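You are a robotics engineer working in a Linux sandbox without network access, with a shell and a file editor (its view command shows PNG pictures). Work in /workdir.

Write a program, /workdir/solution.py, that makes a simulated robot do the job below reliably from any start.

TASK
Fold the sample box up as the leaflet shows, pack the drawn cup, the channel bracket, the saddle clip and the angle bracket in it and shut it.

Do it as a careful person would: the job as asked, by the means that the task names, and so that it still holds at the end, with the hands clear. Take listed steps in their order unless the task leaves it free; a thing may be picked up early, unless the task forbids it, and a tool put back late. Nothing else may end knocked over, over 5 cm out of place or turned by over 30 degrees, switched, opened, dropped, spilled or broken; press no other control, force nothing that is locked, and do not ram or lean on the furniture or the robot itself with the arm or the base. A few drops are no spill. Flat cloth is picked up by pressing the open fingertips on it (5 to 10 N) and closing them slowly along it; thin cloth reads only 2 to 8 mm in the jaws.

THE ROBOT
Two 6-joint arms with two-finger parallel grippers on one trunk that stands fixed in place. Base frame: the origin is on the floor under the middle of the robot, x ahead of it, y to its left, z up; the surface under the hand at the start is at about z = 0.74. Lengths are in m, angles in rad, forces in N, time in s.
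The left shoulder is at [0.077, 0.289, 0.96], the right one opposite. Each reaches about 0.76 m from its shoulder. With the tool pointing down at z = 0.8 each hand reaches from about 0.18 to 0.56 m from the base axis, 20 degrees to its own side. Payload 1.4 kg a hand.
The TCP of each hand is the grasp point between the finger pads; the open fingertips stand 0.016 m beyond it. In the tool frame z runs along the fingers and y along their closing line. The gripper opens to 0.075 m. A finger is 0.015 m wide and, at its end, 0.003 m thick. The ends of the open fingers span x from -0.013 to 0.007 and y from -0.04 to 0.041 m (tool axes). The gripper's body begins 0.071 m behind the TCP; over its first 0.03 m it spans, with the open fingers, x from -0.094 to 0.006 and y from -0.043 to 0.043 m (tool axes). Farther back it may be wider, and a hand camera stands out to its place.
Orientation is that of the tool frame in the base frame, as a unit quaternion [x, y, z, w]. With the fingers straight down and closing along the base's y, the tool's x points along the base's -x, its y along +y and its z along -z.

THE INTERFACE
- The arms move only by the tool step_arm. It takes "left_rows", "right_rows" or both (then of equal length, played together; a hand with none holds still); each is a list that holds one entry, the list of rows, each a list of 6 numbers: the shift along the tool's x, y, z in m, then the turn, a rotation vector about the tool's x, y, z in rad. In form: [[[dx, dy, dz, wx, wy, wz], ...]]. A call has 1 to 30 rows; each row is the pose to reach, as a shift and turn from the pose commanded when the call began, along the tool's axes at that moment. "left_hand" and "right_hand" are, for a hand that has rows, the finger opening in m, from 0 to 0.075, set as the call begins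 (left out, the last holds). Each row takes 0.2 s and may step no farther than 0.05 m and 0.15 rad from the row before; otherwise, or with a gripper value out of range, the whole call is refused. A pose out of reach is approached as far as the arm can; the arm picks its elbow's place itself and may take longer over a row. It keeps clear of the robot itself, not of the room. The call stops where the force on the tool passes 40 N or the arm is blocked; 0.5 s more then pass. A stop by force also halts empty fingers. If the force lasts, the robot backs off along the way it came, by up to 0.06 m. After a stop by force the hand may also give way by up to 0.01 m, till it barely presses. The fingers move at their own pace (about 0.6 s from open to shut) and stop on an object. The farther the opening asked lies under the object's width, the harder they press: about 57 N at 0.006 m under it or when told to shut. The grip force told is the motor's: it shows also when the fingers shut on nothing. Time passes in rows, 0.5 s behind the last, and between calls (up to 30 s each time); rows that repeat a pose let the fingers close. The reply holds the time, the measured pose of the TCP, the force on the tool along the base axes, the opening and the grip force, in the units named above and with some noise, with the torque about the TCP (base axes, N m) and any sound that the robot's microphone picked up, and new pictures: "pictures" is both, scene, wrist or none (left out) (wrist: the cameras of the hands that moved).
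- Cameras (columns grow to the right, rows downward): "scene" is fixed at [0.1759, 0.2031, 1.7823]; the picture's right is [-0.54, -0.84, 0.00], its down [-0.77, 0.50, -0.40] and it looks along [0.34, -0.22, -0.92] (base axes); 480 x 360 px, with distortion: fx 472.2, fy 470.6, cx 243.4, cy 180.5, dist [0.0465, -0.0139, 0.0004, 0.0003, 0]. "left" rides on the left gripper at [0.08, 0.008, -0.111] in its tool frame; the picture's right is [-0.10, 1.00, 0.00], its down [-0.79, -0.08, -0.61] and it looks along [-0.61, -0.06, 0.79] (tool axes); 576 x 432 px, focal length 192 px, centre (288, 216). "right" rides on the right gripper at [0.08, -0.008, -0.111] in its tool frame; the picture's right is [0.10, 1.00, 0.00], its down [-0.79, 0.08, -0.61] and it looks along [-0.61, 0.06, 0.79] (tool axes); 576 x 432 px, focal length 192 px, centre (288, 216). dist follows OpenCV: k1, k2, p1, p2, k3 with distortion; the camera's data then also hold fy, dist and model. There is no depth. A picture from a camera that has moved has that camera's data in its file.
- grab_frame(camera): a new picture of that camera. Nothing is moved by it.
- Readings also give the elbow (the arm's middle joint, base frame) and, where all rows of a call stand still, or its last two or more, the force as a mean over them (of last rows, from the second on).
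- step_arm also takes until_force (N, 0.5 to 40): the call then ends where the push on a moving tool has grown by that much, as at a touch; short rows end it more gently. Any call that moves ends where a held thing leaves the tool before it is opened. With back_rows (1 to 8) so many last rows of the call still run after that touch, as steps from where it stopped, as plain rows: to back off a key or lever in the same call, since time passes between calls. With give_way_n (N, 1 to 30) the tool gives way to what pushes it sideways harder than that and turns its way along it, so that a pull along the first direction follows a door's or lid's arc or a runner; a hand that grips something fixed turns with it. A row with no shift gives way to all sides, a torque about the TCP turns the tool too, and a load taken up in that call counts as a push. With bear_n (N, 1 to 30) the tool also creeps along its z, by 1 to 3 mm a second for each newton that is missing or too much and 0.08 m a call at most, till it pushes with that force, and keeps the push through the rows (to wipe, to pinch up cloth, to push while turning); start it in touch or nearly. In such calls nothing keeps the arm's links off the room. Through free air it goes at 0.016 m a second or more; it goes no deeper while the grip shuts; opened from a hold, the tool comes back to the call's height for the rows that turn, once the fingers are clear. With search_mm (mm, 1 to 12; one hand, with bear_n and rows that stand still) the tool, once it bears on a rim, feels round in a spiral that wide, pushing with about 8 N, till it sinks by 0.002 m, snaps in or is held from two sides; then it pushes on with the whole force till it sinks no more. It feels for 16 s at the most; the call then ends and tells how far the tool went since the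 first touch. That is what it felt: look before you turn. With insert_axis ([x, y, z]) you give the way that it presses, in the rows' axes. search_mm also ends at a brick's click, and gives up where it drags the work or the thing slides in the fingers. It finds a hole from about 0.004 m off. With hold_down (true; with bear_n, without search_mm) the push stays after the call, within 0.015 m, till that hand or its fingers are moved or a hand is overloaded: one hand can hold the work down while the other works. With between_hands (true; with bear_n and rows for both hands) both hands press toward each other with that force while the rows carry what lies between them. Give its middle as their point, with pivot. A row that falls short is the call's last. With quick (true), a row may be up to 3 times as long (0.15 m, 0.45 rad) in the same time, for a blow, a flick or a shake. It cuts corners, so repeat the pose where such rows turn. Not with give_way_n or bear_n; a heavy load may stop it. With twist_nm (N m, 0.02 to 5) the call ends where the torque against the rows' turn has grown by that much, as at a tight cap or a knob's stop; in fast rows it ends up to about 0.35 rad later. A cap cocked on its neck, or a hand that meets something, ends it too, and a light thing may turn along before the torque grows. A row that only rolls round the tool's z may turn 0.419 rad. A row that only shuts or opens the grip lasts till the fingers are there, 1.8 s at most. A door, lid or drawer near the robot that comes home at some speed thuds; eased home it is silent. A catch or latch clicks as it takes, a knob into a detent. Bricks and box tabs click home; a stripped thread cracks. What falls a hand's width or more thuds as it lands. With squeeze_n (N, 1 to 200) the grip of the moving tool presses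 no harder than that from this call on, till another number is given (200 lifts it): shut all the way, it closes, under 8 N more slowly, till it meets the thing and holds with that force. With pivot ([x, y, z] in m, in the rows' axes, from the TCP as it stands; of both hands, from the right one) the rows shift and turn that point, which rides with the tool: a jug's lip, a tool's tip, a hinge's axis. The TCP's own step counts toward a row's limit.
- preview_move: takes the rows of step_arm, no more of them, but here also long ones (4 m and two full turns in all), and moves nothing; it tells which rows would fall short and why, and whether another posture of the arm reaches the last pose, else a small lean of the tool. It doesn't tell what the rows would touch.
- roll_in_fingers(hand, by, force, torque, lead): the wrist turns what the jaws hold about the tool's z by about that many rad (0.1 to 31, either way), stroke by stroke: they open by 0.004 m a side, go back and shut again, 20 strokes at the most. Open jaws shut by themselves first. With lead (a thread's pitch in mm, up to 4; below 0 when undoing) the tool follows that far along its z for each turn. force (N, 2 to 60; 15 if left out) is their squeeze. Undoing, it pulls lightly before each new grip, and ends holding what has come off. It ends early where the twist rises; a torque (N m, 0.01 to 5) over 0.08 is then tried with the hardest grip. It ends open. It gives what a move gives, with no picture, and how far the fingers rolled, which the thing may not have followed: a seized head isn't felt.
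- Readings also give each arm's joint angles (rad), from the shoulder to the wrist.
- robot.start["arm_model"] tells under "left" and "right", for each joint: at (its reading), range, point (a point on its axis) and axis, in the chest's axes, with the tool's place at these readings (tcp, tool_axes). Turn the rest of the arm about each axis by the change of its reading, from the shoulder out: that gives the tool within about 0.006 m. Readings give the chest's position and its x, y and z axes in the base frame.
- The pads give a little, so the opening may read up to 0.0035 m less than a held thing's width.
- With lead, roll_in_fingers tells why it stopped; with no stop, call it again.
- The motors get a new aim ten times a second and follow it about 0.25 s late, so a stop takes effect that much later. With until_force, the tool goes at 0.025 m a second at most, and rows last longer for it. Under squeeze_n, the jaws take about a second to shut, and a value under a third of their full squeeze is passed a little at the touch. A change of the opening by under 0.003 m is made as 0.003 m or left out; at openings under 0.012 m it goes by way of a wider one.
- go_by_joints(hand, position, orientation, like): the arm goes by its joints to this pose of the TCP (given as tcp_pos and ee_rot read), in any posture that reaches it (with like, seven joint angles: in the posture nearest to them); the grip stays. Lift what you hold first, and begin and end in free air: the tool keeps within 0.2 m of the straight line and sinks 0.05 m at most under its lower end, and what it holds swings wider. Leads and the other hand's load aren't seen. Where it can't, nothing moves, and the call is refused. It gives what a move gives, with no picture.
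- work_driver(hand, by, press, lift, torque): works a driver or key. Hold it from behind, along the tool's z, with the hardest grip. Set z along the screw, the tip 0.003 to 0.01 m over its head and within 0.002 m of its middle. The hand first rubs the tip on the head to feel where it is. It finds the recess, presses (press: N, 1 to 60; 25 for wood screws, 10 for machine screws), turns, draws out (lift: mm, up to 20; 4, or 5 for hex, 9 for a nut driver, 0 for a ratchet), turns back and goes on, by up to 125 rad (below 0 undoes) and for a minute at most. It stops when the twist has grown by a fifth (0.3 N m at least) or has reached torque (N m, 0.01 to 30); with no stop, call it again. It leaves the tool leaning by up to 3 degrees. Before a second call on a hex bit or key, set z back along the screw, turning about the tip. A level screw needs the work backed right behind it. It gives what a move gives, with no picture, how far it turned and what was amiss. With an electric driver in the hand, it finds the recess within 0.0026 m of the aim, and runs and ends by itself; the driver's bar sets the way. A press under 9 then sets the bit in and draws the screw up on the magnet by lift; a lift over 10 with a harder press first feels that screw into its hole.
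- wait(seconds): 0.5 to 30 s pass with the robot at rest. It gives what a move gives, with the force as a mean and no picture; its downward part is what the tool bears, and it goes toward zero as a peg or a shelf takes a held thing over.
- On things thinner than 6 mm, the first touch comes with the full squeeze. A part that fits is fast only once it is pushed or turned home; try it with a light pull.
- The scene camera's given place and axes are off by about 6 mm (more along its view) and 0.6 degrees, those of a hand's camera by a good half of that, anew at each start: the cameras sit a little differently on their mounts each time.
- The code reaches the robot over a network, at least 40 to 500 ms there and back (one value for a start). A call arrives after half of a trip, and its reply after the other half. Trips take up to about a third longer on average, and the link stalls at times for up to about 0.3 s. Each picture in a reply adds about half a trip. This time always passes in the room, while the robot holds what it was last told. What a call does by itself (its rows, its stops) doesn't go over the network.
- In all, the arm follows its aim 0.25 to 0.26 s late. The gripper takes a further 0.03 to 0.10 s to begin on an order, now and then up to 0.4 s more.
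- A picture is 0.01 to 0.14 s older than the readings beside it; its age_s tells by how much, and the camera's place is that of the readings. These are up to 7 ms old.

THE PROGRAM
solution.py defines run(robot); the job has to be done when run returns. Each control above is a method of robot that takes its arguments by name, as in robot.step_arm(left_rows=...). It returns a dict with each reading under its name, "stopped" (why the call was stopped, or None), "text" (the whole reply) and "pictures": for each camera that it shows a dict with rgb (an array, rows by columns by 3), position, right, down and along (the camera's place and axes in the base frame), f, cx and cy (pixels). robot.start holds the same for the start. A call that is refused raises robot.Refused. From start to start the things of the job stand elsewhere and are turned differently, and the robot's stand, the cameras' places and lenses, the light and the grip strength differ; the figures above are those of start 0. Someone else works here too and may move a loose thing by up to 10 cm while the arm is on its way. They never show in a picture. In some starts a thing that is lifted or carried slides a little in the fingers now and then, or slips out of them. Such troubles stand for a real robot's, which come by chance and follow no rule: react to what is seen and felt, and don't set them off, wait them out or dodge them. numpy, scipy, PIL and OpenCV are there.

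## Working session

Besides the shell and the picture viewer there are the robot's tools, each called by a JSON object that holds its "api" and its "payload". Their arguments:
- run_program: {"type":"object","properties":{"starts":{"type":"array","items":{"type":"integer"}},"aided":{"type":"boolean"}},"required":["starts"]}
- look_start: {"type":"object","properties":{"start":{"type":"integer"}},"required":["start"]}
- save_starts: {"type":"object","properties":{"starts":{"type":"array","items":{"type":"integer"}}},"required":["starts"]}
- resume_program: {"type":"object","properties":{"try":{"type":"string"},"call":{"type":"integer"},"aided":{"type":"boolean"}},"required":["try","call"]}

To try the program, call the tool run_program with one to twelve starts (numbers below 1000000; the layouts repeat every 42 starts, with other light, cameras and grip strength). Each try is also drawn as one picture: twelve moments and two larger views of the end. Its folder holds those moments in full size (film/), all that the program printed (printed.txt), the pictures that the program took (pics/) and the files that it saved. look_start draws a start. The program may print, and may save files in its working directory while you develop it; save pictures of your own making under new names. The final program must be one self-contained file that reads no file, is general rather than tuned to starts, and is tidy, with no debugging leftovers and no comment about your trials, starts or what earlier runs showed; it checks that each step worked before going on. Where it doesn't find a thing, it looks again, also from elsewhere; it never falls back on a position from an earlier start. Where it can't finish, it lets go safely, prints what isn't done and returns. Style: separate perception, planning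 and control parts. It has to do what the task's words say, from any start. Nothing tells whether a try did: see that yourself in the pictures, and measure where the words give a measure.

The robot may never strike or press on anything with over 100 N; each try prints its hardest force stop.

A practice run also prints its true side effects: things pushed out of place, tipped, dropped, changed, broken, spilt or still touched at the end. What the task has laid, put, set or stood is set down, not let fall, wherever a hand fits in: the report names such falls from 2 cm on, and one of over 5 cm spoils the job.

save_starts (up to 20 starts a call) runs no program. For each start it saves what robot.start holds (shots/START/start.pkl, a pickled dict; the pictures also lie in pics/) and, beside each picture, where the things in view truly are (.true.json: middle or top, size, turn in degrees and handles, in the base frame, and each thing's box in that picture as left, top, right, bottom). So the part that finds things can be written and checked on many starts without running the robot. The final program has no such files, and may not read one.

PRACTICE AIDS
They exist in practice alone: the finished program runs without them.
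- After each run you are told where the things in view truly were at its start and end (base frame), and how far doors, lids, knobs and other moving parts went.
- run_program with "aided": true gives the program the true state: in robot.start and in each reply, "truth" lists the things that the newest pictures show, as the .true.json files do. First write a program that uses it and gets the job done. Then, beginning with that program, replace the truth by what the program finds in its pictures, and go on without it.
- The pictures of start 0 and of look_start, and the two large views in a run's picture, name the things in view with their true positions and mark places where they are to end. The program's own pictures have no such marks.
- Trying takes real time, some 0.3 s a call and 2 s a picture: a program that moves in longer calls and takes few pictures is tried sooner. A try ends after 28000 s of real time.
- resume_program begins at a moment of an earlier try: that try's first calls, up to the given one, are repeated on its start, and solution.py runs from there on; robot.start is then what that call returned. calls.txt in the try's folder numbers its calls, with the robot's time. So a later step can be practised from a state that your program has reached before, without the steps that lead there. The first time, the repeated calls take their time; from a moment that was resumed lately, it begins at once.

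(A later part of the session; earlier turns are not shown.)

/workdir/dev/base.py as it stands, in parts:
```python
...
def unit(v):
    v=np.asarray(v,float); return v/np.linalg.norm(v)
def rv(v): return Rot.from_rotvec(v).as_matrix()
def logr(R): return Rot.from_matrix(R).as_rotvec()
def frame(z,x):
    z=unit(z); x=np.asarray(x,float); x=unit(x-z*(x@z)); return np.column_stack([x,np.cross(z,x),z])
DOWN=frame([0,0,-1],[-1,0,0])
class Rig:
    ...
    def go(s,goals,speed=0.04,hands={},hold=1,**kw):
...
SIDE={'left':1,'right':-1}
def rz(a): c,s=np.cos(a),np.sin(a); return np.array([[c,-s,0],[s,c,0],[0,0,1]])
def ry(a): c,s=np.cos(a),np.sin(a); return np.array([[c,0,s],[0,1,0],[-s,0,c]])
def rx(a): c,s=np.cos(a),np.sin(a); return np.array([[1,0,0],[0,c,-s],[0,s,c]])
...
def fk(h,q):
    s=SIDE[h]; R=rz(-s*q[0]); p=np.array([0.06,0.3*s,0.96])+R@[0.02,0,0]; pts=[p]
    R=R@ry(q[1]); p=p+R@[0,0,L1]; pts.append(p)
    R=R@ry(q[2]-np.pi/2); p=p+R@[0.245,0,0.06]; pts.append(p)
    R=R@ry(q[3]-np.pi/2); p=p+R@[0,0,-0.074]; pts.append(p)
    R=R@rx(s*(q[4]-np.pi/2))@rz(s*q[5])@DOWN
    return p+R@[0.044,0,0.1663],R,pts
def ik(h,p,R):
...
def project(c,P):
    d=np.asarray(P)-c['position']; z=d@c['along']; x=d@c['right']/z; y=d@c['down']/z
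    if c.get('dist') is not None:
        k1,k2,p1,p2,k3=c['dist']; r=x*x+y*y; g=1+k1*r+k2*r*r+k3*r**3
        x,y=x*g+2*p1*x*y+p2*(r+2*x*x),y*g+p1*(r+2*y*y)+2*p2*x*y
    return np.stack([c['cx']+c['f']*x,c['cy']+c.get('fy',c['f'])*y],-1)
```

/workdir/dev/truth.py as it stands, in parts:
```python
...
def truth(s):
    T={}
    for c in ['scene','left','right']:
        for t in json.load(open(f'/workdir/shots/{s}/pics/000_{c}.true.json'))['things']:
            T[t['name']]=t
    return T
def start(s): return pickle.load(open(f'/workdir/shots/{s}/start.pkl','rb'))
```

View /workdir/tmp/a.png

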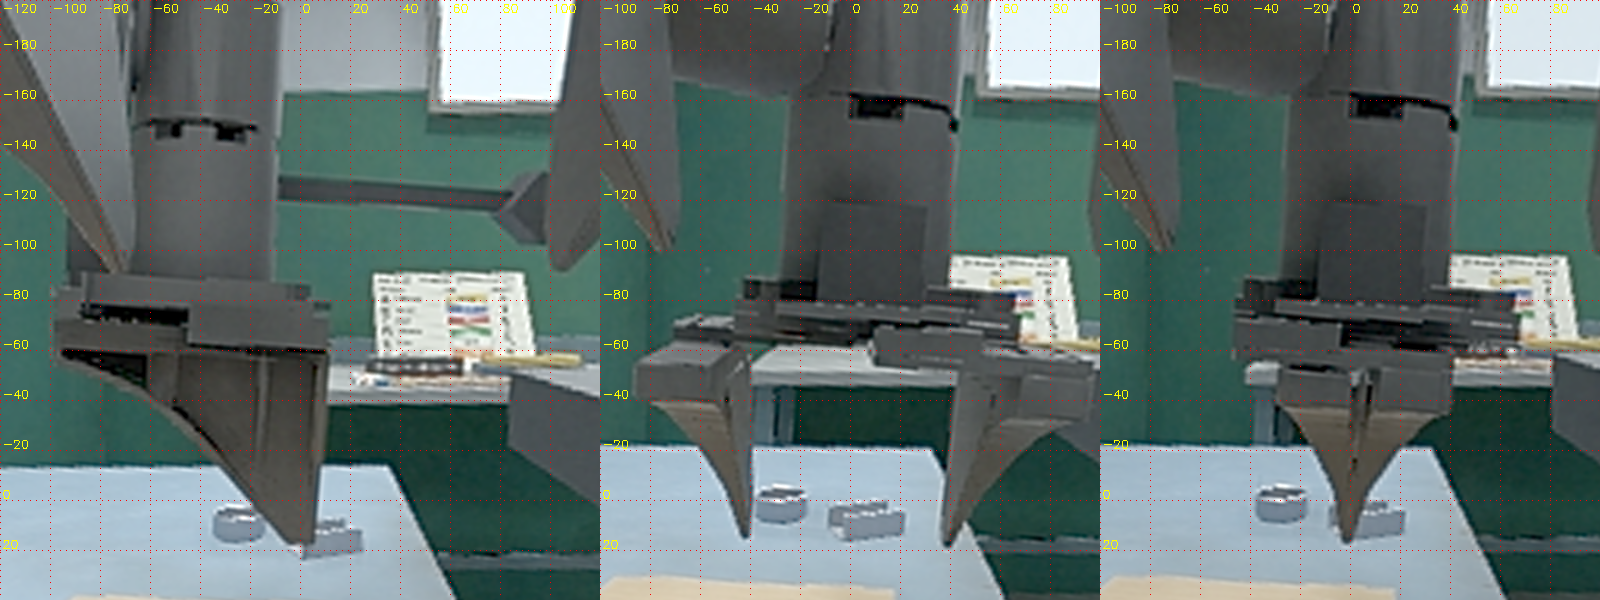

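```bash
cd /workdir; cat > dev/rec.py <<'E'
class Recorder:
    def __init__(s,robot):
        s._r=robot; s.start=robot.start; s.log=[('start',{},robot.start)]; s.Refused=robot.Refused
    def __getattr__(s,name):
        f=getattr(s._r,name)
        def call(**kw):
            r=f(**kw); s.log.append((name,kw,r)); return r
        return call
    def save(s,extra=None):
        pickle.dump((s.log,extra),open('log.pkl','wb'))
E
cat > dev/e1.py <<'E'
def run(robot):
    robot=Recorder(robot)
    g=Rig(robot); rng=np.random.default_rng(1); out=[]
    b=[t for t in robot.start['truth'] if t['name']=='sample box'][0]
    c=np.array(b['centre']);Rb=rz(np.radians(b['yaw']))
    for h in ['right','left']:
        o='left' if h=='right' else 'right'
        g.go({o:(np.array([0.3,0.45*SIDE[o],0.98]),DOWN)})
        k=0
        while k<24:
            p=c+Rb@np.array([rng.uniform(-.13,.13),rng.uniform(-.2,.25),rng.uniform(.06,.16)])
            R=rv([*rng.uniform(-.8,.8,2),0])@rz(rng.uniform(-2.5,2.5))@DOWN
            p0,R0=g.cmd[h]; w=logr(R0.T@R)
            if np.linalg.norm(w)>1.5: continue
            ok=True
            for t in np.linspace(0.1,1,10):
                pp=p0+(p-p0)*t;RR=R0@rv(w*t)
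                q,re,m=ik(h,pp,RR)
                E=pp+np.array([[.1,0,-.11],[-.094,.08,-.06],[-.094,-.08,-.06],[-.04,0,-.2]])@RR.T
                if re<0.02 or m<0.1 or E[:,0].min()<0.2 or E[:,2].min()<0.79 or E[:,0].max()>c[0]+0.2: ok=False
            cam=p+R@[0.08,0,-.11]; d=R@unit([-0.25,0,1])
            if not ok or d[2]>-.5: continue
            hit=Rb.T@(cam+d*(0.74-cam[2])/d[2]-c)
            if abs(hit[0])>.1 or not -.15<hit[1]<.28: continue
            r=g.go({h:(p,R)},pictures='wrist',hold=2); k+=1
            out.append((h,p,R,r))
    robot.save((b,out))
E
sed -i 's/^            print(h,.t.,/            if VERB: print(h,"t",/' dev/base.py; sed -i 's/^DOWN=/VERB=False\nDOWN=/' dev/base.py
cat dev/base.py dev/rec.py dev/e1.py > solution.py
```

```text
(no output)
```

{"api": "run_program", "payload": {"starts": [40,9], "aided": true}}

```text
start 40: the program ran to its end; ended at 131 s after 50 calls; force stops 0; side effects: none; picture: runs/009_start40/film.png
truly, at the start (base frame, m): sample box middle [0.407, -0.031, 0.741], turned -6.0 degrees; drawn cup middle [0.383, -0.358, 0.749], turned 87.0 degrees; sample box inside top [0.407, -0.029, 0.743], turned -6.0 degrees; channel bracket middle [0.32, -0.323, 0.749], turned 113.0 degrees; saddle clip middle [0.374, 0.359, 0.749], turned -81.0 degrees; angle bracket middle [0.492, 0.403, 0.749], turned 139.0 degrees; sample box left front ear middle [0.284, -0.126, 0.741], turned to -0.0 degrees (shut 90.0, open 0.0); sample box front wall middle [0.395, -0.137, 0.741], turned to -0.0 degrees (shut 90.0, open 0.0); sample box left side middle [0.295, -0.019, 0.741], turned to 0.0 degrees (shut 90.0, open 0.0); sample box wall top middle [0.392, -0.166, 0.741], turned to -0.0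 degrees (shut 90.0, open 0.0); sample box inner wall middle [0.389, -0.194, 0.741], turned to -0.0 degrees (shut 90.0, open 0.0); sample box left back ear middle [0.307, 0.087, 0.741], turned to 0.0 degrees (shut 90.0, open 0.0); sample box left lid wing middle [0.328, 0.191, 0.741], turned to 0.0 degrees (shut 90.0, open 0.0); sample box right front ear middle [0.507, -0.149, 0.741], turned to -0.0 degrees (shut 90.0, open 0.0); sample box back wall middle [0.418, 0.076, 0.741], turned to -0.0 degrees (shut 90.0, open 0.0); sample box right side middle [0.518, -0.042, 0.741], turned to 0.0 degrees (shut 90.0, open 0.0)
truly, at the end (base frame, m): sample box middle [0.407, -0.031, 0.741], turned -6.0 degrees; drawn cup middle [0.383, -0.358, 0.749], turned 87.0 degrees; sample box inside top [0.407, -0.029, 0.743], turned -6.0 degrees; channel bracket middle [0.32, -0.323, 0.749], turned 113.0 degrees; saddle clip middle [0.374, 0.359, 0.749], turned -81.0 degrees; angle bracket middle [0.492, 0.403, 0.749], turned 139.0 degrees; sample box back wall middle [0.418, 0.076, 0.741], turned to -0.0 degrees (shut 90.0, open 0.0); sample box right back ear middle [0.529, 0.064, 0.741], turned to 0.0 degrees (shut 90.0, open 0.0); sample box right side middle [0.518, -0.042, 0.741], turned to 0.0 degrees (shut 90.0, open 0.0); sample box left back ear middle [0.307, 0.087, 0.741], turned to 0.0 degrees (shut 90.0, open 0.0); sample box left side middle [0.295, -0.019, 0.741], turned to 0.0 degrees (shut 90.0, open 0.0); sample box lid middle [0.429, 0.177, 0.741], turned to 0.0 degrees (shut 90.0, open 0.0); sample box front wall middle [0.395, -0.137, 0.741], turned to -0.0 degrees (shut 90.0, open 0.0); sample box right lid wing middle [0.53, 0.17, 0.741], turned to 0.0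 degrees (shut 90.0, open 0.0); sample box right front ear middle [0.507, -0.149, 0.741], turned to -0.0 degrees (shut 90.0, open 0.0); sample box wall top middle [0.392, -0.166, 0.741], turned to -0.0 degrees (shut 90.0, open 0.0)
truly, parts that move: sample box left front ear turns from 90 (shut) to 0 (open) degrees: -0 at the start, -0 to -0 on the way, -0 at the end; sample box front wall turns from 90 (shut) to 0 (open) degrees: -0 at the start, -0 to -0 on the way, -0 at the end; sample box left side turns from 90 (shut) to 0 (open) degrees: 0 at the start, 0 to 0 on the way, 0 at the end; sample box wall top turns from 90 (shut) to 0 (open) degrees: -0 at the start, -0 to -0 on the way, -0 at the end; sample box inner wall turns from 90 (shut) to 0 (open) degrees: -0 at the start, -0 to -0 on the way, -0 at the end; sample box left back ear turns from 90 (shut) to 0 (open) degrees: 0 at the start, 0 to 0 on the way, 0 at the end; sample box left lid wing turns from 90 (shut) to 0 (open) degrees: 0 at the start, 0 to 0 on the way, 0 at the end; sample box right front ear turns from 90 (shut) to 0 (open) degrees: -0 at the start, -0 to -0 on the way, -0 at the end

start 9: the program ran to its end; ended at 125 s after 50 calls; force stops 0; side effects: none; picture: runs/009_start9/film.png
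truly, at the start (base frame, m): sample box middle [0.387, 0.088, 0.741], turned 174.0 degrees; drawn cup middle [0.38, -0.298, 0.749], turned -141.0 degrees; sample box inside top [0.387, 0.087, 0.743], turned 174.0 degrees; channel bracket middle [0.602, -0.085, 0.749], turned -95.0 degrees; saddle clip middle [0.499, 0.486, 0.749], turned -168.0 degrees; angle bracket middle [0.383, 0.388, 0.749], turned -146.0 degrees; sample box right front ear middle [0.287, 0.207, 0.741], turned to -0.0 degrees (shut 90.0, open 0.0); sample box wall top middle [0.401, 0.224, 0.741], turned to -0.0 degrees (shut 90.0, open 0.0); sample box inner wall middle [0.404, 0.252, 0.741], turned to -0.0 degrees (shut 90.0, open 0.0); sample box front wall middle [0.398, 0.195, 0.741], turned to -0.0 degrees (shut 90.0, open 0.0); sample box right side middle [0.276, 0.1, 0.741], turned to -0.0 degrees (shut 90.0, open 0.0); sample box lid flap middle [0.356, -0.217, 0.741], turned to 0.0 degrees (shut 90.0, open 0.0); sample box left front ear middle [0.51, 0.184, 0.741], turned to -0.0 degrees (shut 90.0, open 0.0); sample box right back ear middle [0.265, -0.006, 0.741], turned to 0.0 degrees (shut 90.0, open 0.0); sample box left side middle [0.499, 0.077, 0.741], turned to 0.0 degrees (shut 90.0, open 0.0); sample box back wall middle [0.376, -0.018, 0.741], turned to -0.0 degrees (shut 90.0, open 0.0)
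truly, at the end (base frame, m): sample box middle [0.387, 0.088, 0.741], turned 174.0 degrees; drawn cup middle [0.38, -0.298, 0.749], turned -141.0 degrees; sample box inside top [0.387, 0.087, 0.743], turned 174.0 degrees; channel bracket middle [0.602, -0.085, 0.749], turned -95.0 degrees; saddle clip middle [0.499, 0.486, 0.749], turned -168.0 degrees; angle bracket middle [0.383, 0.388, 0.749], turned -146.0 degrees; sample box right lid wing middle [0.265, -0.113, 0.741], turned to 0.0 degrees (shut 90.0, open 0.0); sample box lid middle [0.366, -0.12, 0.741], turned to 0.0 degrees (shut 90.0, open 0.0); sample box right back ear middle [0.265, -0.006, 0.741], turned to 0.0 degrees (shut 90.0, open 0.0); sample box back wall middle [0.376, -0.018, 0.741], turned to -0.0 degrees (shut 90.0, open 0.0); sample box lid flap middle [0.356, -0.217, 0.741], turned to 0.0 degrees (shut 90.0, open 0.0); sample box left lid wing middle [0.467, -0.133, 0.741], turned to 0.0 degrees (shut 90.0, open 0.0); sample box left back ear middle [0.488, -0.029, 0.741], turned to 0.0 degrees (shut 90.0, open 0.0); sample box right side middle [0.276, 0.1, 0.741], turned to -0.0 degrees (shut 90.0, open 0.0); sample box left side middle [0.499, 0.077, 0.741], turned to 0.0 degrees (shut 90.0, open 0.0); sample box right front ear middle [0.287, 0.207, 0.741], turned to -0.0 degrees (shut 90.0, open 0.0)
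truly, parts that move: sample box right front ear turns from 90 (shut) to 0 (open) degrees: -0 at the start, -0 to -0 on the way, -0 at the end; sample box wall top turns from 90 (shut) to 0 (open) degrees: -0 at the start, -0 to -0 on the way, -0 at the end; sample box inner wall turns from 90 (shut) to 0 (open) degrees: -0 at the start, -0 to -0 on the way, -0 at the end; sample box front wall turns from 90 (shut) to 0 (open) degrees: -0 at the start, -0 to -0 on the way, -0 at the end; sample box right side turns from 90 (shut) to 0 (open) degrees: -0 at the start, -0 to -0 on the way, -0 at the end; sample box lid flap turns from 90 (shut) to 0 (open) degrees: 0 at the start, 0 to 0 on the way, 0 at the end; sample box left front ear turns from 90 (shut) to 0 (open) degrees: -0 at the start, -0 to -0 on the way, -0 at the end; sample box right back ear turns from 90 (shut) to 0 (open) degrees: 0 at the start, 0 to 0 on the way, 0 at the end
```

```bash
cd /workdir; cat > tmp/fr.py <<'E'
exec(open('dev/base.py').read())
import PIL.Image as I
try:
    import matplotlib; print('mpl ok')
except Exception as e: print(e)
for run in ['009_start40','009_start9']:
    log,(b,out)=pickle.load(open(f'runs/{run}/log.pkl','rb'))
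    for h in ['right','left']:
        O=[o for o in out if o[0]==h]
        qc=np.array([ik(h,o[1],o[2])[0] for o in O]); qm=np.array([np.delete(o[3][h+'_joint angles'],2) for o in O])
        e=(qm-qc)[1:]*1000; d=np.sign(np.diff(qc,axis=0)); big=abs(np.diff(qc,axis=0))>0.05
        print(run,h)
        for j in range(6):
            print('  j',j,'+',np.sort(e[(d[:,j]>0)&big[:,j],j]).round().astype(int),'-',np.sort(e[(d[:,j]<0)&big[:,j],j]).round().astype(int))
print([k for k in out[0][3]])
E
python3 tmp/fr.py
```

```text
No module named 'matplotlib'
009_start40 right
  j 0 + [-6 -6 -5 -5 -5 -4 -4 -2 -2] - [-4  1  1  2  2  3  3  3  4  4  6]
  j 1 + [-18 -16 -13 -13 -11 -11 -11 -11 -10 -10  -9  -7] - [-15   2   7   8   9  10  13  13  17]
  j 2 + [-14 -11 -11  -8  -7  -5  13  20] - [-22  -4   2   2   5   8   8   9  10  10  14  15  17  27]
  j 3 + [-19 -18 -12 -11  -8  -7  -7  -7  -6  -1   5] - [-8  2  5  6 10 11 12 13 17 19]
  j 4 + [-15 -14 -14 -10  -9  -8  -7  -7] - [-6 -2  2  3  4  5  7  8  8  9  9 12]
  j 5 + [-10 -10  -9  -8  -6  -4  -2  -1   0  10] - [ 2  2  4  5  6  6  8  8  8  9  9 10]
009_start40 left
  j 0 + [-10  -8  -7  -6  -6  -6  -5  -5  -4  -4  -3  -3] - [-2 -1  0  1  2  2  4  4  5 13]
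  j 1 + [-21 -17 -17 -16 -16 -16 -15 -15 -13 -13 -12  -9  -7] - [-15   1  10  10  13  13  15  15]
  j 2 + [-12 -10  -9  -8  -5   2   2  14] - [ 0  5  6  7  9 10 10 10 10 10 13 21 25]
  j 3 + [-16 -15 -10  -9  -8  -8  -7  -6  -4  -3  -3  -2   5] - [-21 -11  -9  -3   2   6   7   9]
  j 4 + [-13 -11 -11 -11 -11  -9  -9  -8  -6  -5  -2] - [-8  4  7  7  7  8  8  8  8 10 12]
  j 5 + [-17 -15 -15 -11  -9  -8  -8  -8  -8  -7] - [ 3  4  6  6  7  7  8  8  9  9 11 14 14]
009_start9 right
  j 0 + [-7 -4 -3 -3 -3 -3 -2 -1 -1  0  4] - [-2  2  3  3  5  6]
  j 1 + [-26 -21 -21 -19 -18 -16 -15 -14 -13 -11 -10  -8] - [-22 -14   0   8  10  11  13  14]
  j 2 + [-13 -11 -11  -5  -5  -4  -2  11  18] - [ 4  5  7  8 10 12 15 15 17 17 18 20 20 25]
  j 3 + [-15 -14 -11 -10 -10  -9  -8  -7  -6  -3  -2] - [-8 -8  3  4  5  6  7 11 16 17]
  j 4 + [-13 -11 -10 -10  -9  -9  -7  -7  -5  -5  -5] - [ 2  5  5  6  7  8  9 11 12]
  j 5 + [-10 -10  -9  -9  -8  -7  -6  -6  -6  -3  -3] - [-1 -1  1  2  3  3  3  3  4  4  7  9]
009_start9 left
  j 0 + [-9 -8 -6 -5 -3 -3 -2 -2 -1 -1] - [0 0 1 2 2 4 5 5 6 6 9]
  j 1 + [-25 -19 -18 -18 -16 -15 -14 -13 -12 -12 -11 -11 -10 -10] - [ 8 11 11 12 14 14 15 17]
  j 2 + [-11  -8  -7  -6  -6  -6  -5  -4  -1] - [-8 -4  2  7  8  9 11 12 12 16 22 24 32]
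  j 3 + [-19 -15 -14 -12  -9  -7  -7  -1   4   9] - [-8 -3  1  2  3  4  6  7  9 13]
  j 4 + [-16 -11  -9  -8  -8  -6  -5  -4  -3  -2] - [ 0  5  6  6  6  7  7  8  9 10 10]
  j 5 + [-11 -10  -8  -8  -7  -6  -2   2] - [-1  2  2  4  5  5  6  7  7  8  8 12 13]
['stopped', 'text', 'clock', 'left_tcp_pos', 'left_ee_rot', 'left_ft_force', 'left_mean force', 'left_torque', 'left_finger_gap', 'left_grasp_force', 'left_joint angles', 'left_elbow', 'right_tcp_pos', 'right_ee_rot', 'right_ft_force', 'right_mean force', 'right_torque', 'right_finger_gap', 'right_grasp_force', 'right_joint angles', 'right_elbow', "right joints allow a turn about the tool's z of", 'chest position', 'chest axes', 'truth', 'pictures']
```

```bash
cd /workdir; cat > dev/model.py <<'E'
TABLE = 0.74
HALF = 0.0015
def _mm(*pts): return np.array(pts, float) / 1000
def _panels():
    """name: (parent, pivot, axis, outline), all in the flat blank."""
    def wide(*half): return _mm(*half, *[(-x, y) for x, y in half[::-1]])
    P = {'base': (None, None, None, wide((86.6, -81.6), (86.6, 81.6))),
         'front': ('base', (0, -81.6), (-1, 0), wide((86.6, -132.6), (86.6, -81.6))),
         'rim': ('front', (0, -132.6), (-1, 0), wide((83.4, -139.4), (83.4, -132.6))),
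         'inner': ('rim', (0, -139.4), (-1, 0), wide((80.3, -186.0), (83.3, -139.4))),
         'back': ('base', (0, 81.6), (1, 0), wide((86.6, 81.6), (86.6, 132.7))),
         'lid': ('back', (0, 132.7), (1, 0), wide((82.1, 132.7), (82.1, 285.7))),
         'flap': ('lid', (0, 285.7), (1, 0), wide((77, 285.7), (65, 328.5)))}
    for tag, s in (('L', -1), ('R', 1)):
        def half(*pts): return _mm(*[(s * x, y) for x, y in pts][::s])
        P['side' + tag] = ('base', (s * 86.6, 0), (0, -s), half((86.6, -78.2), (137.6, -78.2), (137.6, 78.2), (86.6, 78.2)))
        P['fear' + tag] = ('side' + tag, (0, -78.2), (-1, 0), half((89.6, -136.5), (125.5, -136.5), (135.5, -117), (135.5, -78.2), (89.6, -78.2)))
        P['bear' + tag] = ('side' + tag, (0, 78.2), (1, 0), half((89.6, 78.2), (135.5, 78.2), (135.5, 116), (125.5, 135.5), (89.6, 135.5)))
        P['wing' + tag] = ('lid', (s * 82.1, 0), (0, -s), half((82.1, 139.5), (90, 140.5), (100, 147), (110, 159), (125, 186), (125, 263), (82.1, 279.5)))
    return P
PANELS = _panels()
HINGES = [n for n in PANELS if n != 'base']
def panel_frames(angles):
    """Rotation and shift that take each panel from the flat blank to the folded box."""
    F = {'base': (np.eye(3), np.zeros(3))}
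    for n in HINGES:
        parent, pivot, axis, _ = PANELS[n]
        R0, t0 = F[parent]
        a = angles.get(n, 0.0)
        r = rx(a * axis[0]) if axis[0] else ry(a * axis[1])
        c = np.array([*pivot, 0]) / 1000
        F[n] = (R0 @ r, t0 + R0 @ (c - r @ c))
    return F
def _samples(step=0.004):
    pts, nrm, own = [], [], []
    for i, (n, (_, _, _, poly)) in enumerate(PANELS.items()):
        for a, b in zip(poly, np.roll(poly, -1, 0)):
            L = np.linalg.norm(b - a); k = max(1, int(L / step)); d = (b - a) / L
            for t in (np.arange(k) + 0.5) / k:
                p = a + (b - a) * t
                if n == 'inner' and p[1] < -0.185 and 0.031 < abs(p[0]) < 0.064: p = p - [0, 0.0033]
                pts.append([*p, 0]); nrm.append([d[1], -d[0], 0]); own.append(i)
    return np.array(pts), np.array(nrm), np.array(own)
EDGE_P, EDGE_N, EDGE_OWN = _samples()
def first_hit(F, eye, rays):
    """Depth (in ray lengths) and index of the nearest panel along each ray."""
    depth = np.full(len(rays), np.inf); which = np.full(len(rays), -1)
    for i, (n, (_, _, _, poly)) in enumerate(PANELS.items()):
        R, t = F[n]; e = R.T @ (eye - t); r = rays @ R
        d = np.roll(poly, -1, 0) - poly; out = np.c_[d[:, 1], -d[:, 0], 0 * d[:, 0]]
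        N = np.vstack([out, [[0, 0, 1], [0, 0, -1]]]); off = np.r_[(out[:, :2] * poly).sum(1), HALF, HALF]
        den = r @ N.T; s = (off - N @ e) / np.where(abs(den) < 1e-12, 1e-12, den)
        near = np.where(den < 0, s, -np.inf).max(1); far = np.where(den >= 0, s, np.inf).min(1)
        hit = (near < far) & (near > 0) & (near < depth)
        depth[hit] = near[hit]; which[hit] = i
    return depth, which
def outline_points(angles, eye):
    """Outline points of the panels that an eye (box frame) sees: flat place, owner, outward way, and whether card lies behind."""
    F = panel_frames(angles)
    Rs = np.array([F[n][0] for n in PANELS])[EDGE_OWN]; ts = np.array([F[n][1] for n in PANELS])[EDGE_OWN]
    view = np.einsum('nji,nj->ni', Rs, eye - ts) - EDGE_P
    rim_seen = (view * EDGE_N).sum(1) > 0
    flat = EDGE_P.copy(); flat[:, 2] = HALF * np.sign(view[:, 2]) * np.where(rim_seen, -1, 1)
    P = np.einsum('nij,nj->ni', Rs, flat) + ts
    along = np.cross([0, 0, 1], EDGE_N); out = np.cross(along, view); out /= np.linalg.norm(out, axis=1)[:, None]
    out *= np.sign(((flat - (EDGE_P - 0.01 * EDGE_N)) * out).sum(1))[:, None]
    out = np.einsum('nij,nj->ni', Rs, out); along = np.einsum('nij,nj->ni', Rs, along)
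    dist = np.linalg.norm(view, axis=1)
    d_in, w_in = first_hit(F, eye, P - 0.0006 * out - eye)
    d_out, w_out = first_hit(F, eye, P + 0.0015 * out - eye)
    d_far, w_far = first_hit(F, eye, P + 0.005 * out - eye)
    seen = (w_in == EDGE_OWN) & ((d_out - 1) * dist > 0.008)
    free = (w_out < 0) & (w_far < 0)
    keep = seen & (free | ((w_out >= 0) & (w_far >= 0)))
    return dict(flat=flat[keep], own=EDGE_OWN[keep], P=P[keep], out=out[keep], along=along[keep], free=free[keep], rim=rim_seen[keep])
E
cat > dev/vis0.py <<'E'
from scipy.optimize import least_squares
def sample(img,uv):
    uv=np.asarray(uv,np.float32)-0.5
    return cv2.remap(img,uv[...,0],uv[...,1],cv2.INTER_LINEAR,borderMode=cv2.BORDER_CONSTANT,borderValue=(np.nan,)*4)
def moved(c,x):
    R=rv(x[3:6]);d=dict(c);d['position']=c['position']+x[:3]
    for k in ['right','down','along']: d[k]=R@c[k]
    return d
def pnp(c,Rb,tb,angles={},only=None,ranges=(30,20,12,8,5,3,3)):
    im=cv2.GaussianBlur(c['rgb'].astype(np.float32),(0,0),0.7)
    k=(im[...,0]-im[...,2])/(im[...,0]+im[...,2]+10)
    card=(k>0.08)&(im[...,0]>im[...,1]); al=np.median(im[...,2][card]/im[...,0][card])
    tab=im[...,2]-al*im[...,0]
    x=np.zeros(6)
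    for L in ranges:
        cc=moved(c,x); o=outline_points(angles,Rb.T@(cc['position']-tb)); m=o['free']
        if only is not None: m&=np.isin(o['own'],[list(PANELS).index(n) for n in only])
        P=o['P']@Rb.T+tb; m&=(P-cc['position'])@cc['along']>0.03; P=P[m]
        uv=project(cc,P); t=project(cc,P+0.001*o['along'][m]@Rb.T)-uv; n=np.c_[t[:,1],-t[:,0]]; n/=np.linalg.norm(n,axis=1)[:,None]
        n*=np.sign(((project(cc,P+0.001*o['out'][m]@Rb.T)-uv)*n).sum(1))[:,None]
        s=np.arange(-L-6,L+6.1,0.5); G=uv[:,None]+n[:,None]*s[None,:,None]
        T=sample(tab,G);K=sample(k,G)
        g=(T[:,14:-10]-T[:,10:-14]); ok=(K[:,2:-22]>0.06)&(K[:,18:-6]<-0.06)
        g=np.nan_to_num(g*ok); j=g.argmax(1); i=np.arange(len(j)); good=(g[i,j]>8)&(j>0)&(j<g.shape[1]-1)
        a,b,d=g[i,np.maximum(j-1,0)],g[i,j],g[i,np.minimum(j+1,g.shape[1]-1)]
        off=s[12:-12][j]+0.5*0.5*(a-d)/np.minimum(a-2*b+d,-1e-6)
        tgt=(uv+n*off[:,None])[good];P=P[good];n=n[good]
        f=lambda x: np.r_[((project(moved(c,x),P)-tgt)*n).sum(1),x[:3]/0.01*0.5,x[3:]/0.06*0.5]
        r=least_squares(f,x,loss='cauchy',f_scale=max(0.5,L/5),x_scale=[.01]*3+[.05]*3);x=r.x
    res=f(x)[:-6]; J=r.jac; cov=np.linalg.inv(J.T@J)
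    return moved(c,x),x,(len(res),(abs(res)<1).mean(),np.median(abs(res))),cov,(P,tgt,n,res)
def draw(c,Rb,tb,angles={},scale=2):
    im=cv2.resize(c['rgb'],None,fx=scale,fy=scale,interpolation=cv2.INTER_CUBIC)
    o=outline_points(angles,Rb.T@(c['position']-tb));P=o['P']@Rb.T+tb;m=(P-c['position'])@c['along']>0.02
    for (u,v),f in zip(project(c,P[m])*scale,o['free'][m]):
        if abs(u)<5000 and abs(v)<5000: cv2.circle(im,(int(u),int(v)),1,(255,0,0) if f else (0,255,0),-1)
    return im
def tile(ims,n,path='tmp/a.png'):
    h=max(i.shape[0] for i in ims);w=max(i.shape[1] for i in ims)
    W=np.zeros((h*((len(ims)+n-1)//n),w*n,3),np.uint8)
    for k,i in enumerate(ims): W[h*(k//n):h*(k//n)+i.shape[0],w*(k%n):w*(k%n)+i.shape[1]]=i
    cv2.imwrite(path,W[...,::-1])
E
cat > tmp/cal.py <<'E'
for f in ['base','model','vis0']: exec(open(f'dev/{f}.py').read())
D={}
for run in ['009_start40','009_start9']:
    log,(b,out)=pickle.load(open(f'runs/{run}/log.pkl','rb'))
    tb=np.array([*b['centre'][:2],0.7415]);Rb=rz(np.radians(b['yaw']));ims=[]
    for h,p,R,r in out:
        c=r['pictures'][h]
        cc,x,st,cov,dat=pnp(c,Rb,tb)
        D.setdefault((run,h),[]).append((np.delete(r[h+'_joint angles'],2),r,cc,x,st,cov,dat))
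        ims.append(draw(cc,Rb,tb,scale=1))
    for h in ['right','left']:
        print(run,h,'n',[d[4][0] for d in D[run,h]],'inl',[int(d[4][1]*100) for d in D[run,h]])
tile(ims[::8],3)
pickle.dump(D,open('tmp/cal.pkl','wb'))
E
time python3 tmp/cal.py
```

```text
009_start40 right n [216, 182, 265, 186, 216, 196, 172, 237, 128, 189, 260, 137, 216, 167, 266, 309, 204, 186, 158, 230, 260, 147, 208, 237] inl [95, 98, 98, 97, 93, 99, 97, 94, 99, 96, 98, 98, 99, 97, 96, 99, 98, 98, 95, 98, 91, 95, 98, 95]
009_start40 left n [308, 154, 181, 257, 224, 211, 314, 199, 138, 233, 190, 103, 232, 155, 188, 220, 174, 228, 210, 269, 198, 221, 255, 172] inl [95, 99, 98, 92, 99, 97, 94, 96, 97, 96, 96, 100, 97, 95, 93, 98, 99, 98, 92, 95, 91, 98, 98, 93]
009_start9 right n [180, 158, 169, 157, 161, 137, 164, 141, 125, 72, 185, 135, 139, 183, 108, 135, 89, 220, 164, 149, 79, 214, 97, 100] inl [98, 99, 93, 100, 91, 94, 96, 99, 88, 91, 94, 97, 97, 98, 97, 96, 95, 98, 100, 98, 98, 96, 98, 97]
009_start9 left n [143, 199, 155, 139, 197, 136, 105, 158, 130, 126, 121, 120, 139, 212, 156, 155, 128, 109, 187, 125, 131, 129, 211, 113] inl [97, 95, 92, 97, 90, 92, 95, 92, 95, 99, 92, 92, 97, 93, 89, 97, 96, 97, 85, 93, 84, 95, 97, 95]
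real	0m15.127s
user	0m14.645s
sys	0m0.545s
```

View /workdir/tmp/a.png

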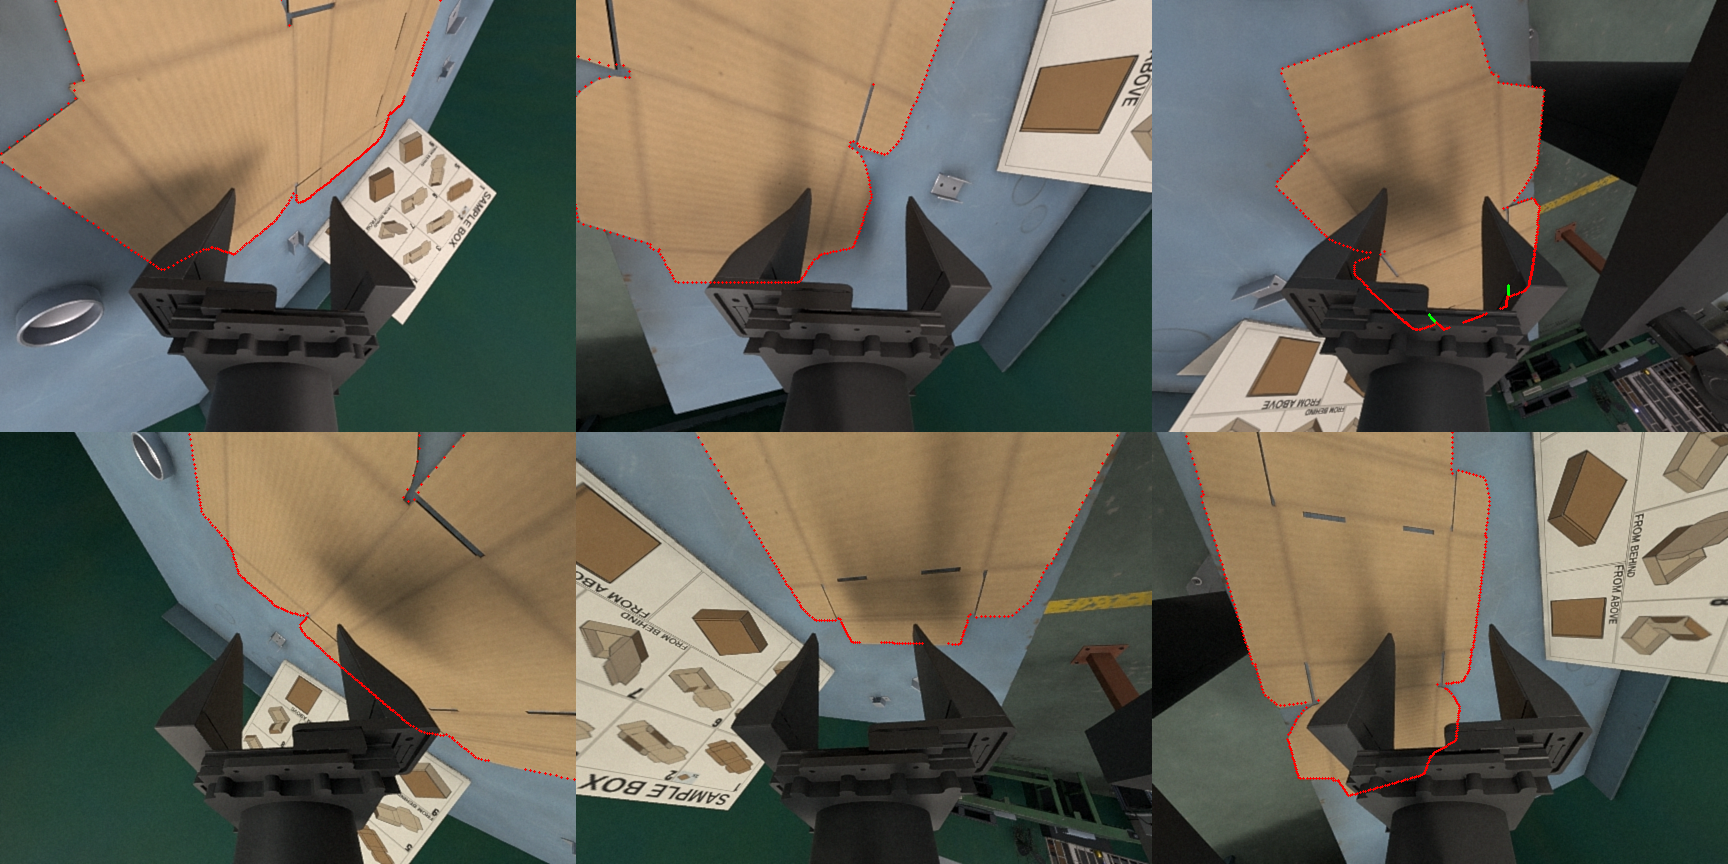

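```bash
cd /workdir; cat > tmp/cal2.py <<'E'
for f in ['base','model','vis0']: exec(open(f'dev/{f}.py').read())
D=pickle.load(open('tmp/cal.pkl','rb'))
def camR(c): return np.column_stack([c['right'],c['down'],c['along']])
def axes(h,q):
    p,R,pts=fk(h,q); s=SIDE[h]; A=[];O=[]
    for j in range(6):
        dq=np.zeros(6);dq[j]=1e-5;p2,R2,_=fk(h,q+dq);A.append(logr(R2@R.T)/1e-5);O.append((p2-p)/1e-5)
    return np.array(A),np.array(O)
def grav(h,q):
    def U(q):
        p,R,pts=fk(h,q); return 9.81*(1.47*(pts[0]+pts[1])[2]/2+0.98*(pts[1]+pts[2])[2]/2+0.47*(pts[2]+pts[3])[2]/2+0.4*pts[3][2]+0.7*(p+R@[-.04,0,-.09])[2])
    return np.array([-(U(q+1e-4*e)-U(q))/1e-4 for e in np.eye(6)])
for key,L in D.items():
    h=key[1]
    for mode in ['none','off','off+g','off+g+sg','off+g+dir','off+g+sg+dir','off+g+sg+sin']:
        X=[];Y=[];qp=None
        for q,r,cc,x,st,cov,dat in L:
            c=r['pictures'][h];p=np.array(r[h+'_tcp_pos']);R=Rot.from_quat(r[h+'_ee_rot']).as_matrix()
            A,O=axes(h,q); lev=p-c['position']
            y=np.r_[x[:3]+np.cross(x[3:],lev),x[3:]]
            J=np.vstack([O.T,A.T]); g=grav(h,q); d=np.sign(q-qp) if qp is not None else 0*q; qp=q
            cols=[np.block([[R,0*R],[0*R,R]])*[.003,.003,.003,.005,.005,.005],np.array([[1,0,0,0,0,0],[0,1,0,0,0,0],[-(p[1]),p[0]-.4,0,0,0,1]]).T*[.0004,.0004,.005]]
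            if 'off' in mode: cols.append(J*0.03)
            if '+g' in mode: cols.append(J*g*0.01)
            if 'sg' in mode: cols.append(J*np.tanh(g/0.05)*0.01)
            if 'dir' in mode: cols.append(J*d*0.01)
            if 'sin' in mode: cols+= [J*np.sin(q)*0.01,J*np.cos(q)*0.01]
            X.append(np.hstack(cols));Y.append(y)
        X=np.array(X);Y=np.array(Y);w=1/np.array([.001]*3+[.004]*3)
        Xw=(X*w[None,:,None]).reshape(-1,X.shape[2]);Yw=(Y*w).ravel()
        b=np.linalg.solve(Xw.T@Xw+np.eye(X.shape[2]),Xw.T@Yw); res=Y-X@b
        print(key,mode.ljust(14),'rms mm/mrad',(res.std(0)*1000).round(1) if mode!='none' else (Y.mean(0)*1000,Y.std(0)*1000))
        if mode=='off+g+sg+dir': print('     mount',(b[:6]*[3,3,3,5,5,5]).round(1),'off',(b[9:15]*30).round(),'g',(b[15:21]*10).round(1),'sg',(b[21:27]*10).round(1),'dir',(b[27:33]*10).round(1))
E
time python3 tmp/cal2.py
```

```text
('009_start40', 'right') none           rms mm/mrad (array([ -2.1234,   3.5305,   2.8054, -24.9928, -52.9241,  27.2735]), array([ 2.4749,  4.2179,  3.0512, 12.8926,  7.023 , 13.3825]))
('009_start40', 'right') off            rms mm/mrad [1.4 2.1 2.  5.3 6.  3.1]
('009_start40', 'right') off+g          rms mm/mrad [1.6 1.6 1.7 4.2 5.1 3.1]
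('009_start40', 'right') off+g+sg       rms mm/mrad [1.5 1.7 1.7 4.2 4.9 2.7]
('009_start40', 'right') off+g+dir      rms mm/mrad [1.4 1.4 1.7 4.3 4.9 2.9]
('009_start40', 'right') off+g+sg+dir   rms mm/mrad [1.4 1.5 1.7 4.2 4.8 2.7]
     mount [-3.5 -1.1 -2.3  0.8 -4.4 -0.6] off [ 28. -30.  16. -34.  47. -23.] g [ 0.   2.1  0.8  1.9 -1.5  0.3] sg [ 0.  -3.3  1.8  2.3  0.4  5.9] dir [-2.  -0.1 -0.5 -0.9 -1.3 -1.3]
('009_start40', 'right') off+g+sg+sin   rms mm/mrad [1.4 1.3 1.6 4.1 5.  2.7]
('009_start40', 'left') none           rms mm/mrad (array([  1.7657,  -2.8269,  -2.7169,   5.1584, -16.7686,  26.0367]), array([ 1.7527,  2.6189,  2.6338, 12.292 ,  8.6876,  7.1259]))
('009_start40', 'left') off            rms mm/mrad [1.  1.5 1.6 4.6 5.  3.7]
('009_start40', 'left') off+g          rms mm/mrad [0.8 1.3 1.2 3.5 5.1 3.7]
('009_start40', 'left') off+g+sg       rms mm/mrad [0.8 1.3 1.2 3.4 5.  3.6]
('009_start40', 'left') off+g+dir      rms mm/mrad [0.6 1.1 1.2 3.4 4.9 2.9]
('009_start40', 'left') off+g+sg+dir   rms mm/mrad [0.7 1.1 1.2 3.3 4.8 2.8]
     mount [-3.2  1.2  3.5 -3.1  2.3 -0.8] off [ 10. -19.  -5. -22.  19.  24.] g [ 0.   1.5  3.4  4.8  1.6 -0.1] sg [ 0.  -2.1 -0.5  2.1  1.6 -1. ] dir [-2.3 -1.6 -1.6 -1.  -0.9 -0.3]
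('009_start40', 'left') off+g+sg+sin   rms mm/mrad [0.8 1.2 1.2 3.5 4.6 3.1]
('009_start9', 'right') none           rms mm/mrad (array([ -3.0658,   3.3062,   3.1319,  14.9984, -34.5522,  -0.0106]), array([ 2.9595,  3.2483,  4.5797, 12.665 , 26.7443,  7.0529]))
('009_start9', 'right') off            rms mm/mrad [ 2.4  2.   3.4 10.4 22.6  7.5]
('009_start9', 'right') off+g          rms mm/mrad [ 2.4  2.1  3.2  9.8 20.6  7.7]
('009_start9', 'right') off+g+sg       rms mm/mrad [ 2.5  2.1  3.2 10.  20.1  7.8]
('009_start9', 'right') off+g+dir      rms mm/mrad [ 2.3  2.   3.1  9.8 20.4  8. ]
('009_start9', 'right') off+g+sg+dir   rms mm/mrad [ 2.4  2.   3.1 10.  20.   7.9]
     mount [-0.2  3.3 -0.7 -8.8 -3.7 -0.7] off [  9. -39.  15. -42.   3. -11.] g [ 0.   2.3  1.8 12.  10.3 -0.6] sg [  0.   -4.3   1.7   2.6   2.3 -11.8] dir [-2.   0.6 -1.8 -3.5 -2.5 -1.1]
('009_start9', 'right') off+g+sg+sin   rms mm/mrad [ 2.4  2.2  3.1 10.  18.1  7.6]
('009_start9', 'left') none           rms mm/mrad (array([ -1.9788,   6.1194,  -3.207 , -22.6141,  30.3393,  -6.2569]), array([ 2.9426,  5.0668,  3.5921, 11.9937, 11.8363, 14.613 ]))
('009_start9', 'left') off            rms mm/mrad [2.3 3.1 2.2 5.6 8.1 7.3]
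('009_start9', 'left') off+g          rms mm/mrad [2.4 2.9 2.  6.  7.3 7.4]
('009_start9', 'left') off+g+sg       rms mm/mrad [2.4 2.8 2.  6.  7.5 7.1]
('009_start9', 'left') off+g+dir      rms mm/mrad [2.2 2.2 1.9 6.1 7.  9.3]
('009_start9', 'left') off+g+sg+dir   rms mm/mrad [2.2 2.1 1.9 6.1 7.2 9.2]
     mount [ 2.5  0.4 -0.6  5.6  0.6  0. ] off [-23. -13.   0.  -1. -40.  -6.] g [ 0.   1.4  3.6  3.  -1.7  0.3] sg [ 0.  -1.5  0.   1.7  0.7  6.9] dir [-4.   1.5  2.6 -0.  -0.5 -0.2]
('009_start9', 'left') off+g+sg+sin   rms mm/mrad [2.3 1.9 2.  6.1 8.  8.2]
real	0m2.409s
user	0m2.422s
sys	0m0.135s
```

```bash
cd /workdir; cat > dev/rig.py <<'E'
LAG = np.array([0.004, 0.013, 0.010, 0.009, 0.008, 0.007])
FLEX = np.array([0.0, 0.0016, 0.003, 0.004, 0.0, 0.0])
TIP = np.array([0.0, 0.0, 0.016])
def weight_torque(h, q):
    def energy(q):
        p, R, j = fk(h, q)
        return 9.81 * (0.735 * j[0][2] + 1.225 * j[1][2] + 0.725 * j[2][2] + 0.635 * j[3][2] + 0.7 * (p + R @ [-0.04, 0, -0.09])[2])
    u = energy(q)
    return np.array([0, *[(u - energy(q + 1e-4 * e)) / 1e-4 for e in np.eye(6)[1:4]], 0, 0])
class Rig:
    def __init__(s, robot, offsets):
        s.r = robot; s.last = robot.start; s.off = offsets
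        s.cmd = {h: s.read(h) for h in SIDE}; s.goal = {h: s.tip(h) for h in SIDE}
        s.dir = {h: np.zeros(6) for h in SIDE}; s.qgoal = {h: s.joints(h) for h in SIDE}; s.trim = {h: np.zeros(6) for h in SIDE}
        s.truth = {}
    def read(s, h): return np.array(s.last[h + '_tcp_pos']), Rot.from_quat(s.last[h + '_ee_rot']).as_matrix()
    def joints(s, h): return np.delete(s.last[h + '_joint angles'], 2)
    def error(s, h, q): return s.off[h] + FLEX * weight_torque(h, q)
    def tip(s, h):
        q = s.joints(h); p, R, _ = fk(h, q + s.error(h, q))
        return p + s.read(h)[0] - fk(h, q)[0] + R @ TIP, R
    def want(s, h, p, R):
        q, reach, margin = ik(h, p - R @ TIP, R)
        if reach < 0.002 or margin < 0.0: print('!! reach', h, p, round(reach, 3), round(margin, 2), q)
        return q - s.error(h, q)
    def path(s, h, way, step, turn):
        p0, R0 = s.goal[h]; out = []
        for p, R in way:
            p = np.asarray(p, float); w = logr(R0.T @ R)
            n = max(1, int(np.ceil(max(np.linalg.norm(p - p0) / step, np.linalg.norm(w) / turn))))
            out += [(p0 + (p - p0) * k / n, R0 @ rv(w * k / n)) for k in range(1, n + 1)]
            p0, R0 = p, R
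        return out
    def move(s, ways, step=0.035, turn=0.11, gaps={}, hold=0, **kw):
        paths = {h: s.path(h, w, step, turn) for h, w in ways.items()}
        n = max(map(len, paths.values())) + hold
        cmds = {}
        for h, P in paths.items():
            cmds[h] = []
            for p, R in P + [P[-1]] * (n - len(P)):
                q = s.want(h, p, R)
                s.dir[h] = np.clip(s.dir[h] + (q - s.qgoal[h]) / 0.003, -1, 1); s.qgoal[h] = q
                cmds[h].append(fk(h, q + LAG * s.dir[h] + s.trim[h])[:2])
            s.goal[h] = P[-1]
        pics = kw.pop('pictures', None)
        for i in range(0, n, 30):
            a = dict(kw)
            for h, C in cmds.items():
                p0, R0 = s.cmd[h]
                a[h + '_rows'] = [[[float(v) for v in (*(R0.T @ (p - p0)), *logr(R0.T @ R))] for p, R in C[i:i + 30]]]
                s.cmd[h] = C[i:i + 30][-1]
                if h in gaps and i == 0: a[h + '_hand'] = gaps[h]
            if pics and i + 30 >= n: a['pictures'] = pics
            s.last = s.r.step_arm(**a); s.note(s.last)
            if s.last['stopped']:
                print('STOP', s.last['stopped'])
                for h in cmds: s.cmd[h] = s.read(h); s.goal[h] = s.tip(h); s.qgoal[h] = s.joints(h)
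                break
        return s.last
    def settle(s, h, tol=0.0012, tries=3):
        for _ in range(tries):
            if np.linalg.norm(s.tip(h)[0] - s.goal[h][0]) < tol: break
            e = s.qgoal[h] - s.joints(h); big = abs(e) > 0.0012
            flip = big & (e * s.dir[h] < 0)
            s.trim[h] = s.trim[h] + np.where(big & ~flip & (abs(s.dir[h]) > 0.9), e, 0)
            s.dir[h] = np.where(big, np.sign(e), s.dir[h])
            s.move({h: [s.goal[h]]})
        s.trim[h] = s.trim[h] * 0.5
    def note(s, r):
        s.seen = {}
        for t in r.get('truth', []) or []:
            s.truth[t['name']] = t; s.seen[t['name']] = t
    def show(s, h, label='', box=None):
        p, R = s.tip(h); d = (p - s.goal[h][0]) * 1000
        if box is not None: d = box[0].T @ d; p = box[0].T @ (p - box[1])
        short = {k[11:].replace('left ', 'L').replace('right ', 'R').replace(' ', ''): round(t['now']) for k, t in s.seen.items() if 'now' in t and abs(t['now']) > 0.6}
        b = s.seen.get('sample box')
        print(label, h[0], f"t{s.last['clock']:.0f}", 'tip', (p * 1000).round(1), 'err', d.round(1), 'F', s.last[h + '_ft_force'], short or '', (b['centre'], b['yaw'], b['tilt']) if b else '', [l for l in s.last['text'].split('\n') if 'sound' in l or 'hear' in l] or '')
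E
cat > dev/e2.py <<'E'
OFF={'right':np.array([28,-30,16,-34,47,-23])/1000,'left':np.array([10,-19,-5,-22,19,24])/1000}
def run(robot):
    robot=Recorder(robot)
    try: body(robot)
    finally: robot.save()
def body(robot):
    g=Rig(robot,OFF)
    tb=np.array([0.407,-0.031,0.74]);Rb=rz(np.radians(-6));B=(Rb,tb)
    W=lambda x,y,z: tb+Rb@np.array([x,y,z])/1000
    RL=Rb@frame([0.2,-0.55,-1],[0,1,0])
    a=np.radians(25); RR=Rb@frame([np.sin(a),0,-np.cos(a)],[0,-1,0])
    g.move({'left':[(W(30,40,40),RL)],'right':[(W(-150,-30,30),RR)]},gaps={'right':0.0,'left':0.06})
    g.show('left','hover',B);g.show('right','hover',B)
    g.settle('left');g.settle('right')
    g.show('left','set',B);g.show('right','set',B)
    for z in [10,5,0,-5,-10,-20,-30]:
        g.move({'left':[(W(30,40,z),RL)]},step=0.008,hold=1);g.show('left',f'z{z}',B)
    for z in [10,5,0,-5,-10]:
        g.move({'right':[(W(-150,-30,z),RR)]},step=0.008,hold=1);g.show('right',f'z{z}',B)
    for x in [-143,-136,-129]:
        g.move({'right':[(W(x,-30,-6),RR)]},step=0.004,hold=1,pictures='wrist');g.show('right',f'x{x}',B)
    for th in [10,20,30,45,60,75,90]:
        t=np.radians(th); r=42
        g.move({'right':[(W(-86.6-r*np.cos(t),-30,r*np.sin(t)),RR)]},step=0.004,hold=1,pictures='wrist');g.show('right',f'th{th}',B)
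    g.move({'right':[(W(-160,-30,42),RR)]},step=0.01,hold=1,pictures='both');g.show('right','rel',B)
    g.last=robot.wait(seconds=10);g.note(robot.grab_frame(camera='right'));g.show('right','wait',B)
E
cat dev/base.py dev/rec.py dev/rig.py dev/e2.py > solution.py
```

```text
(no output)
```

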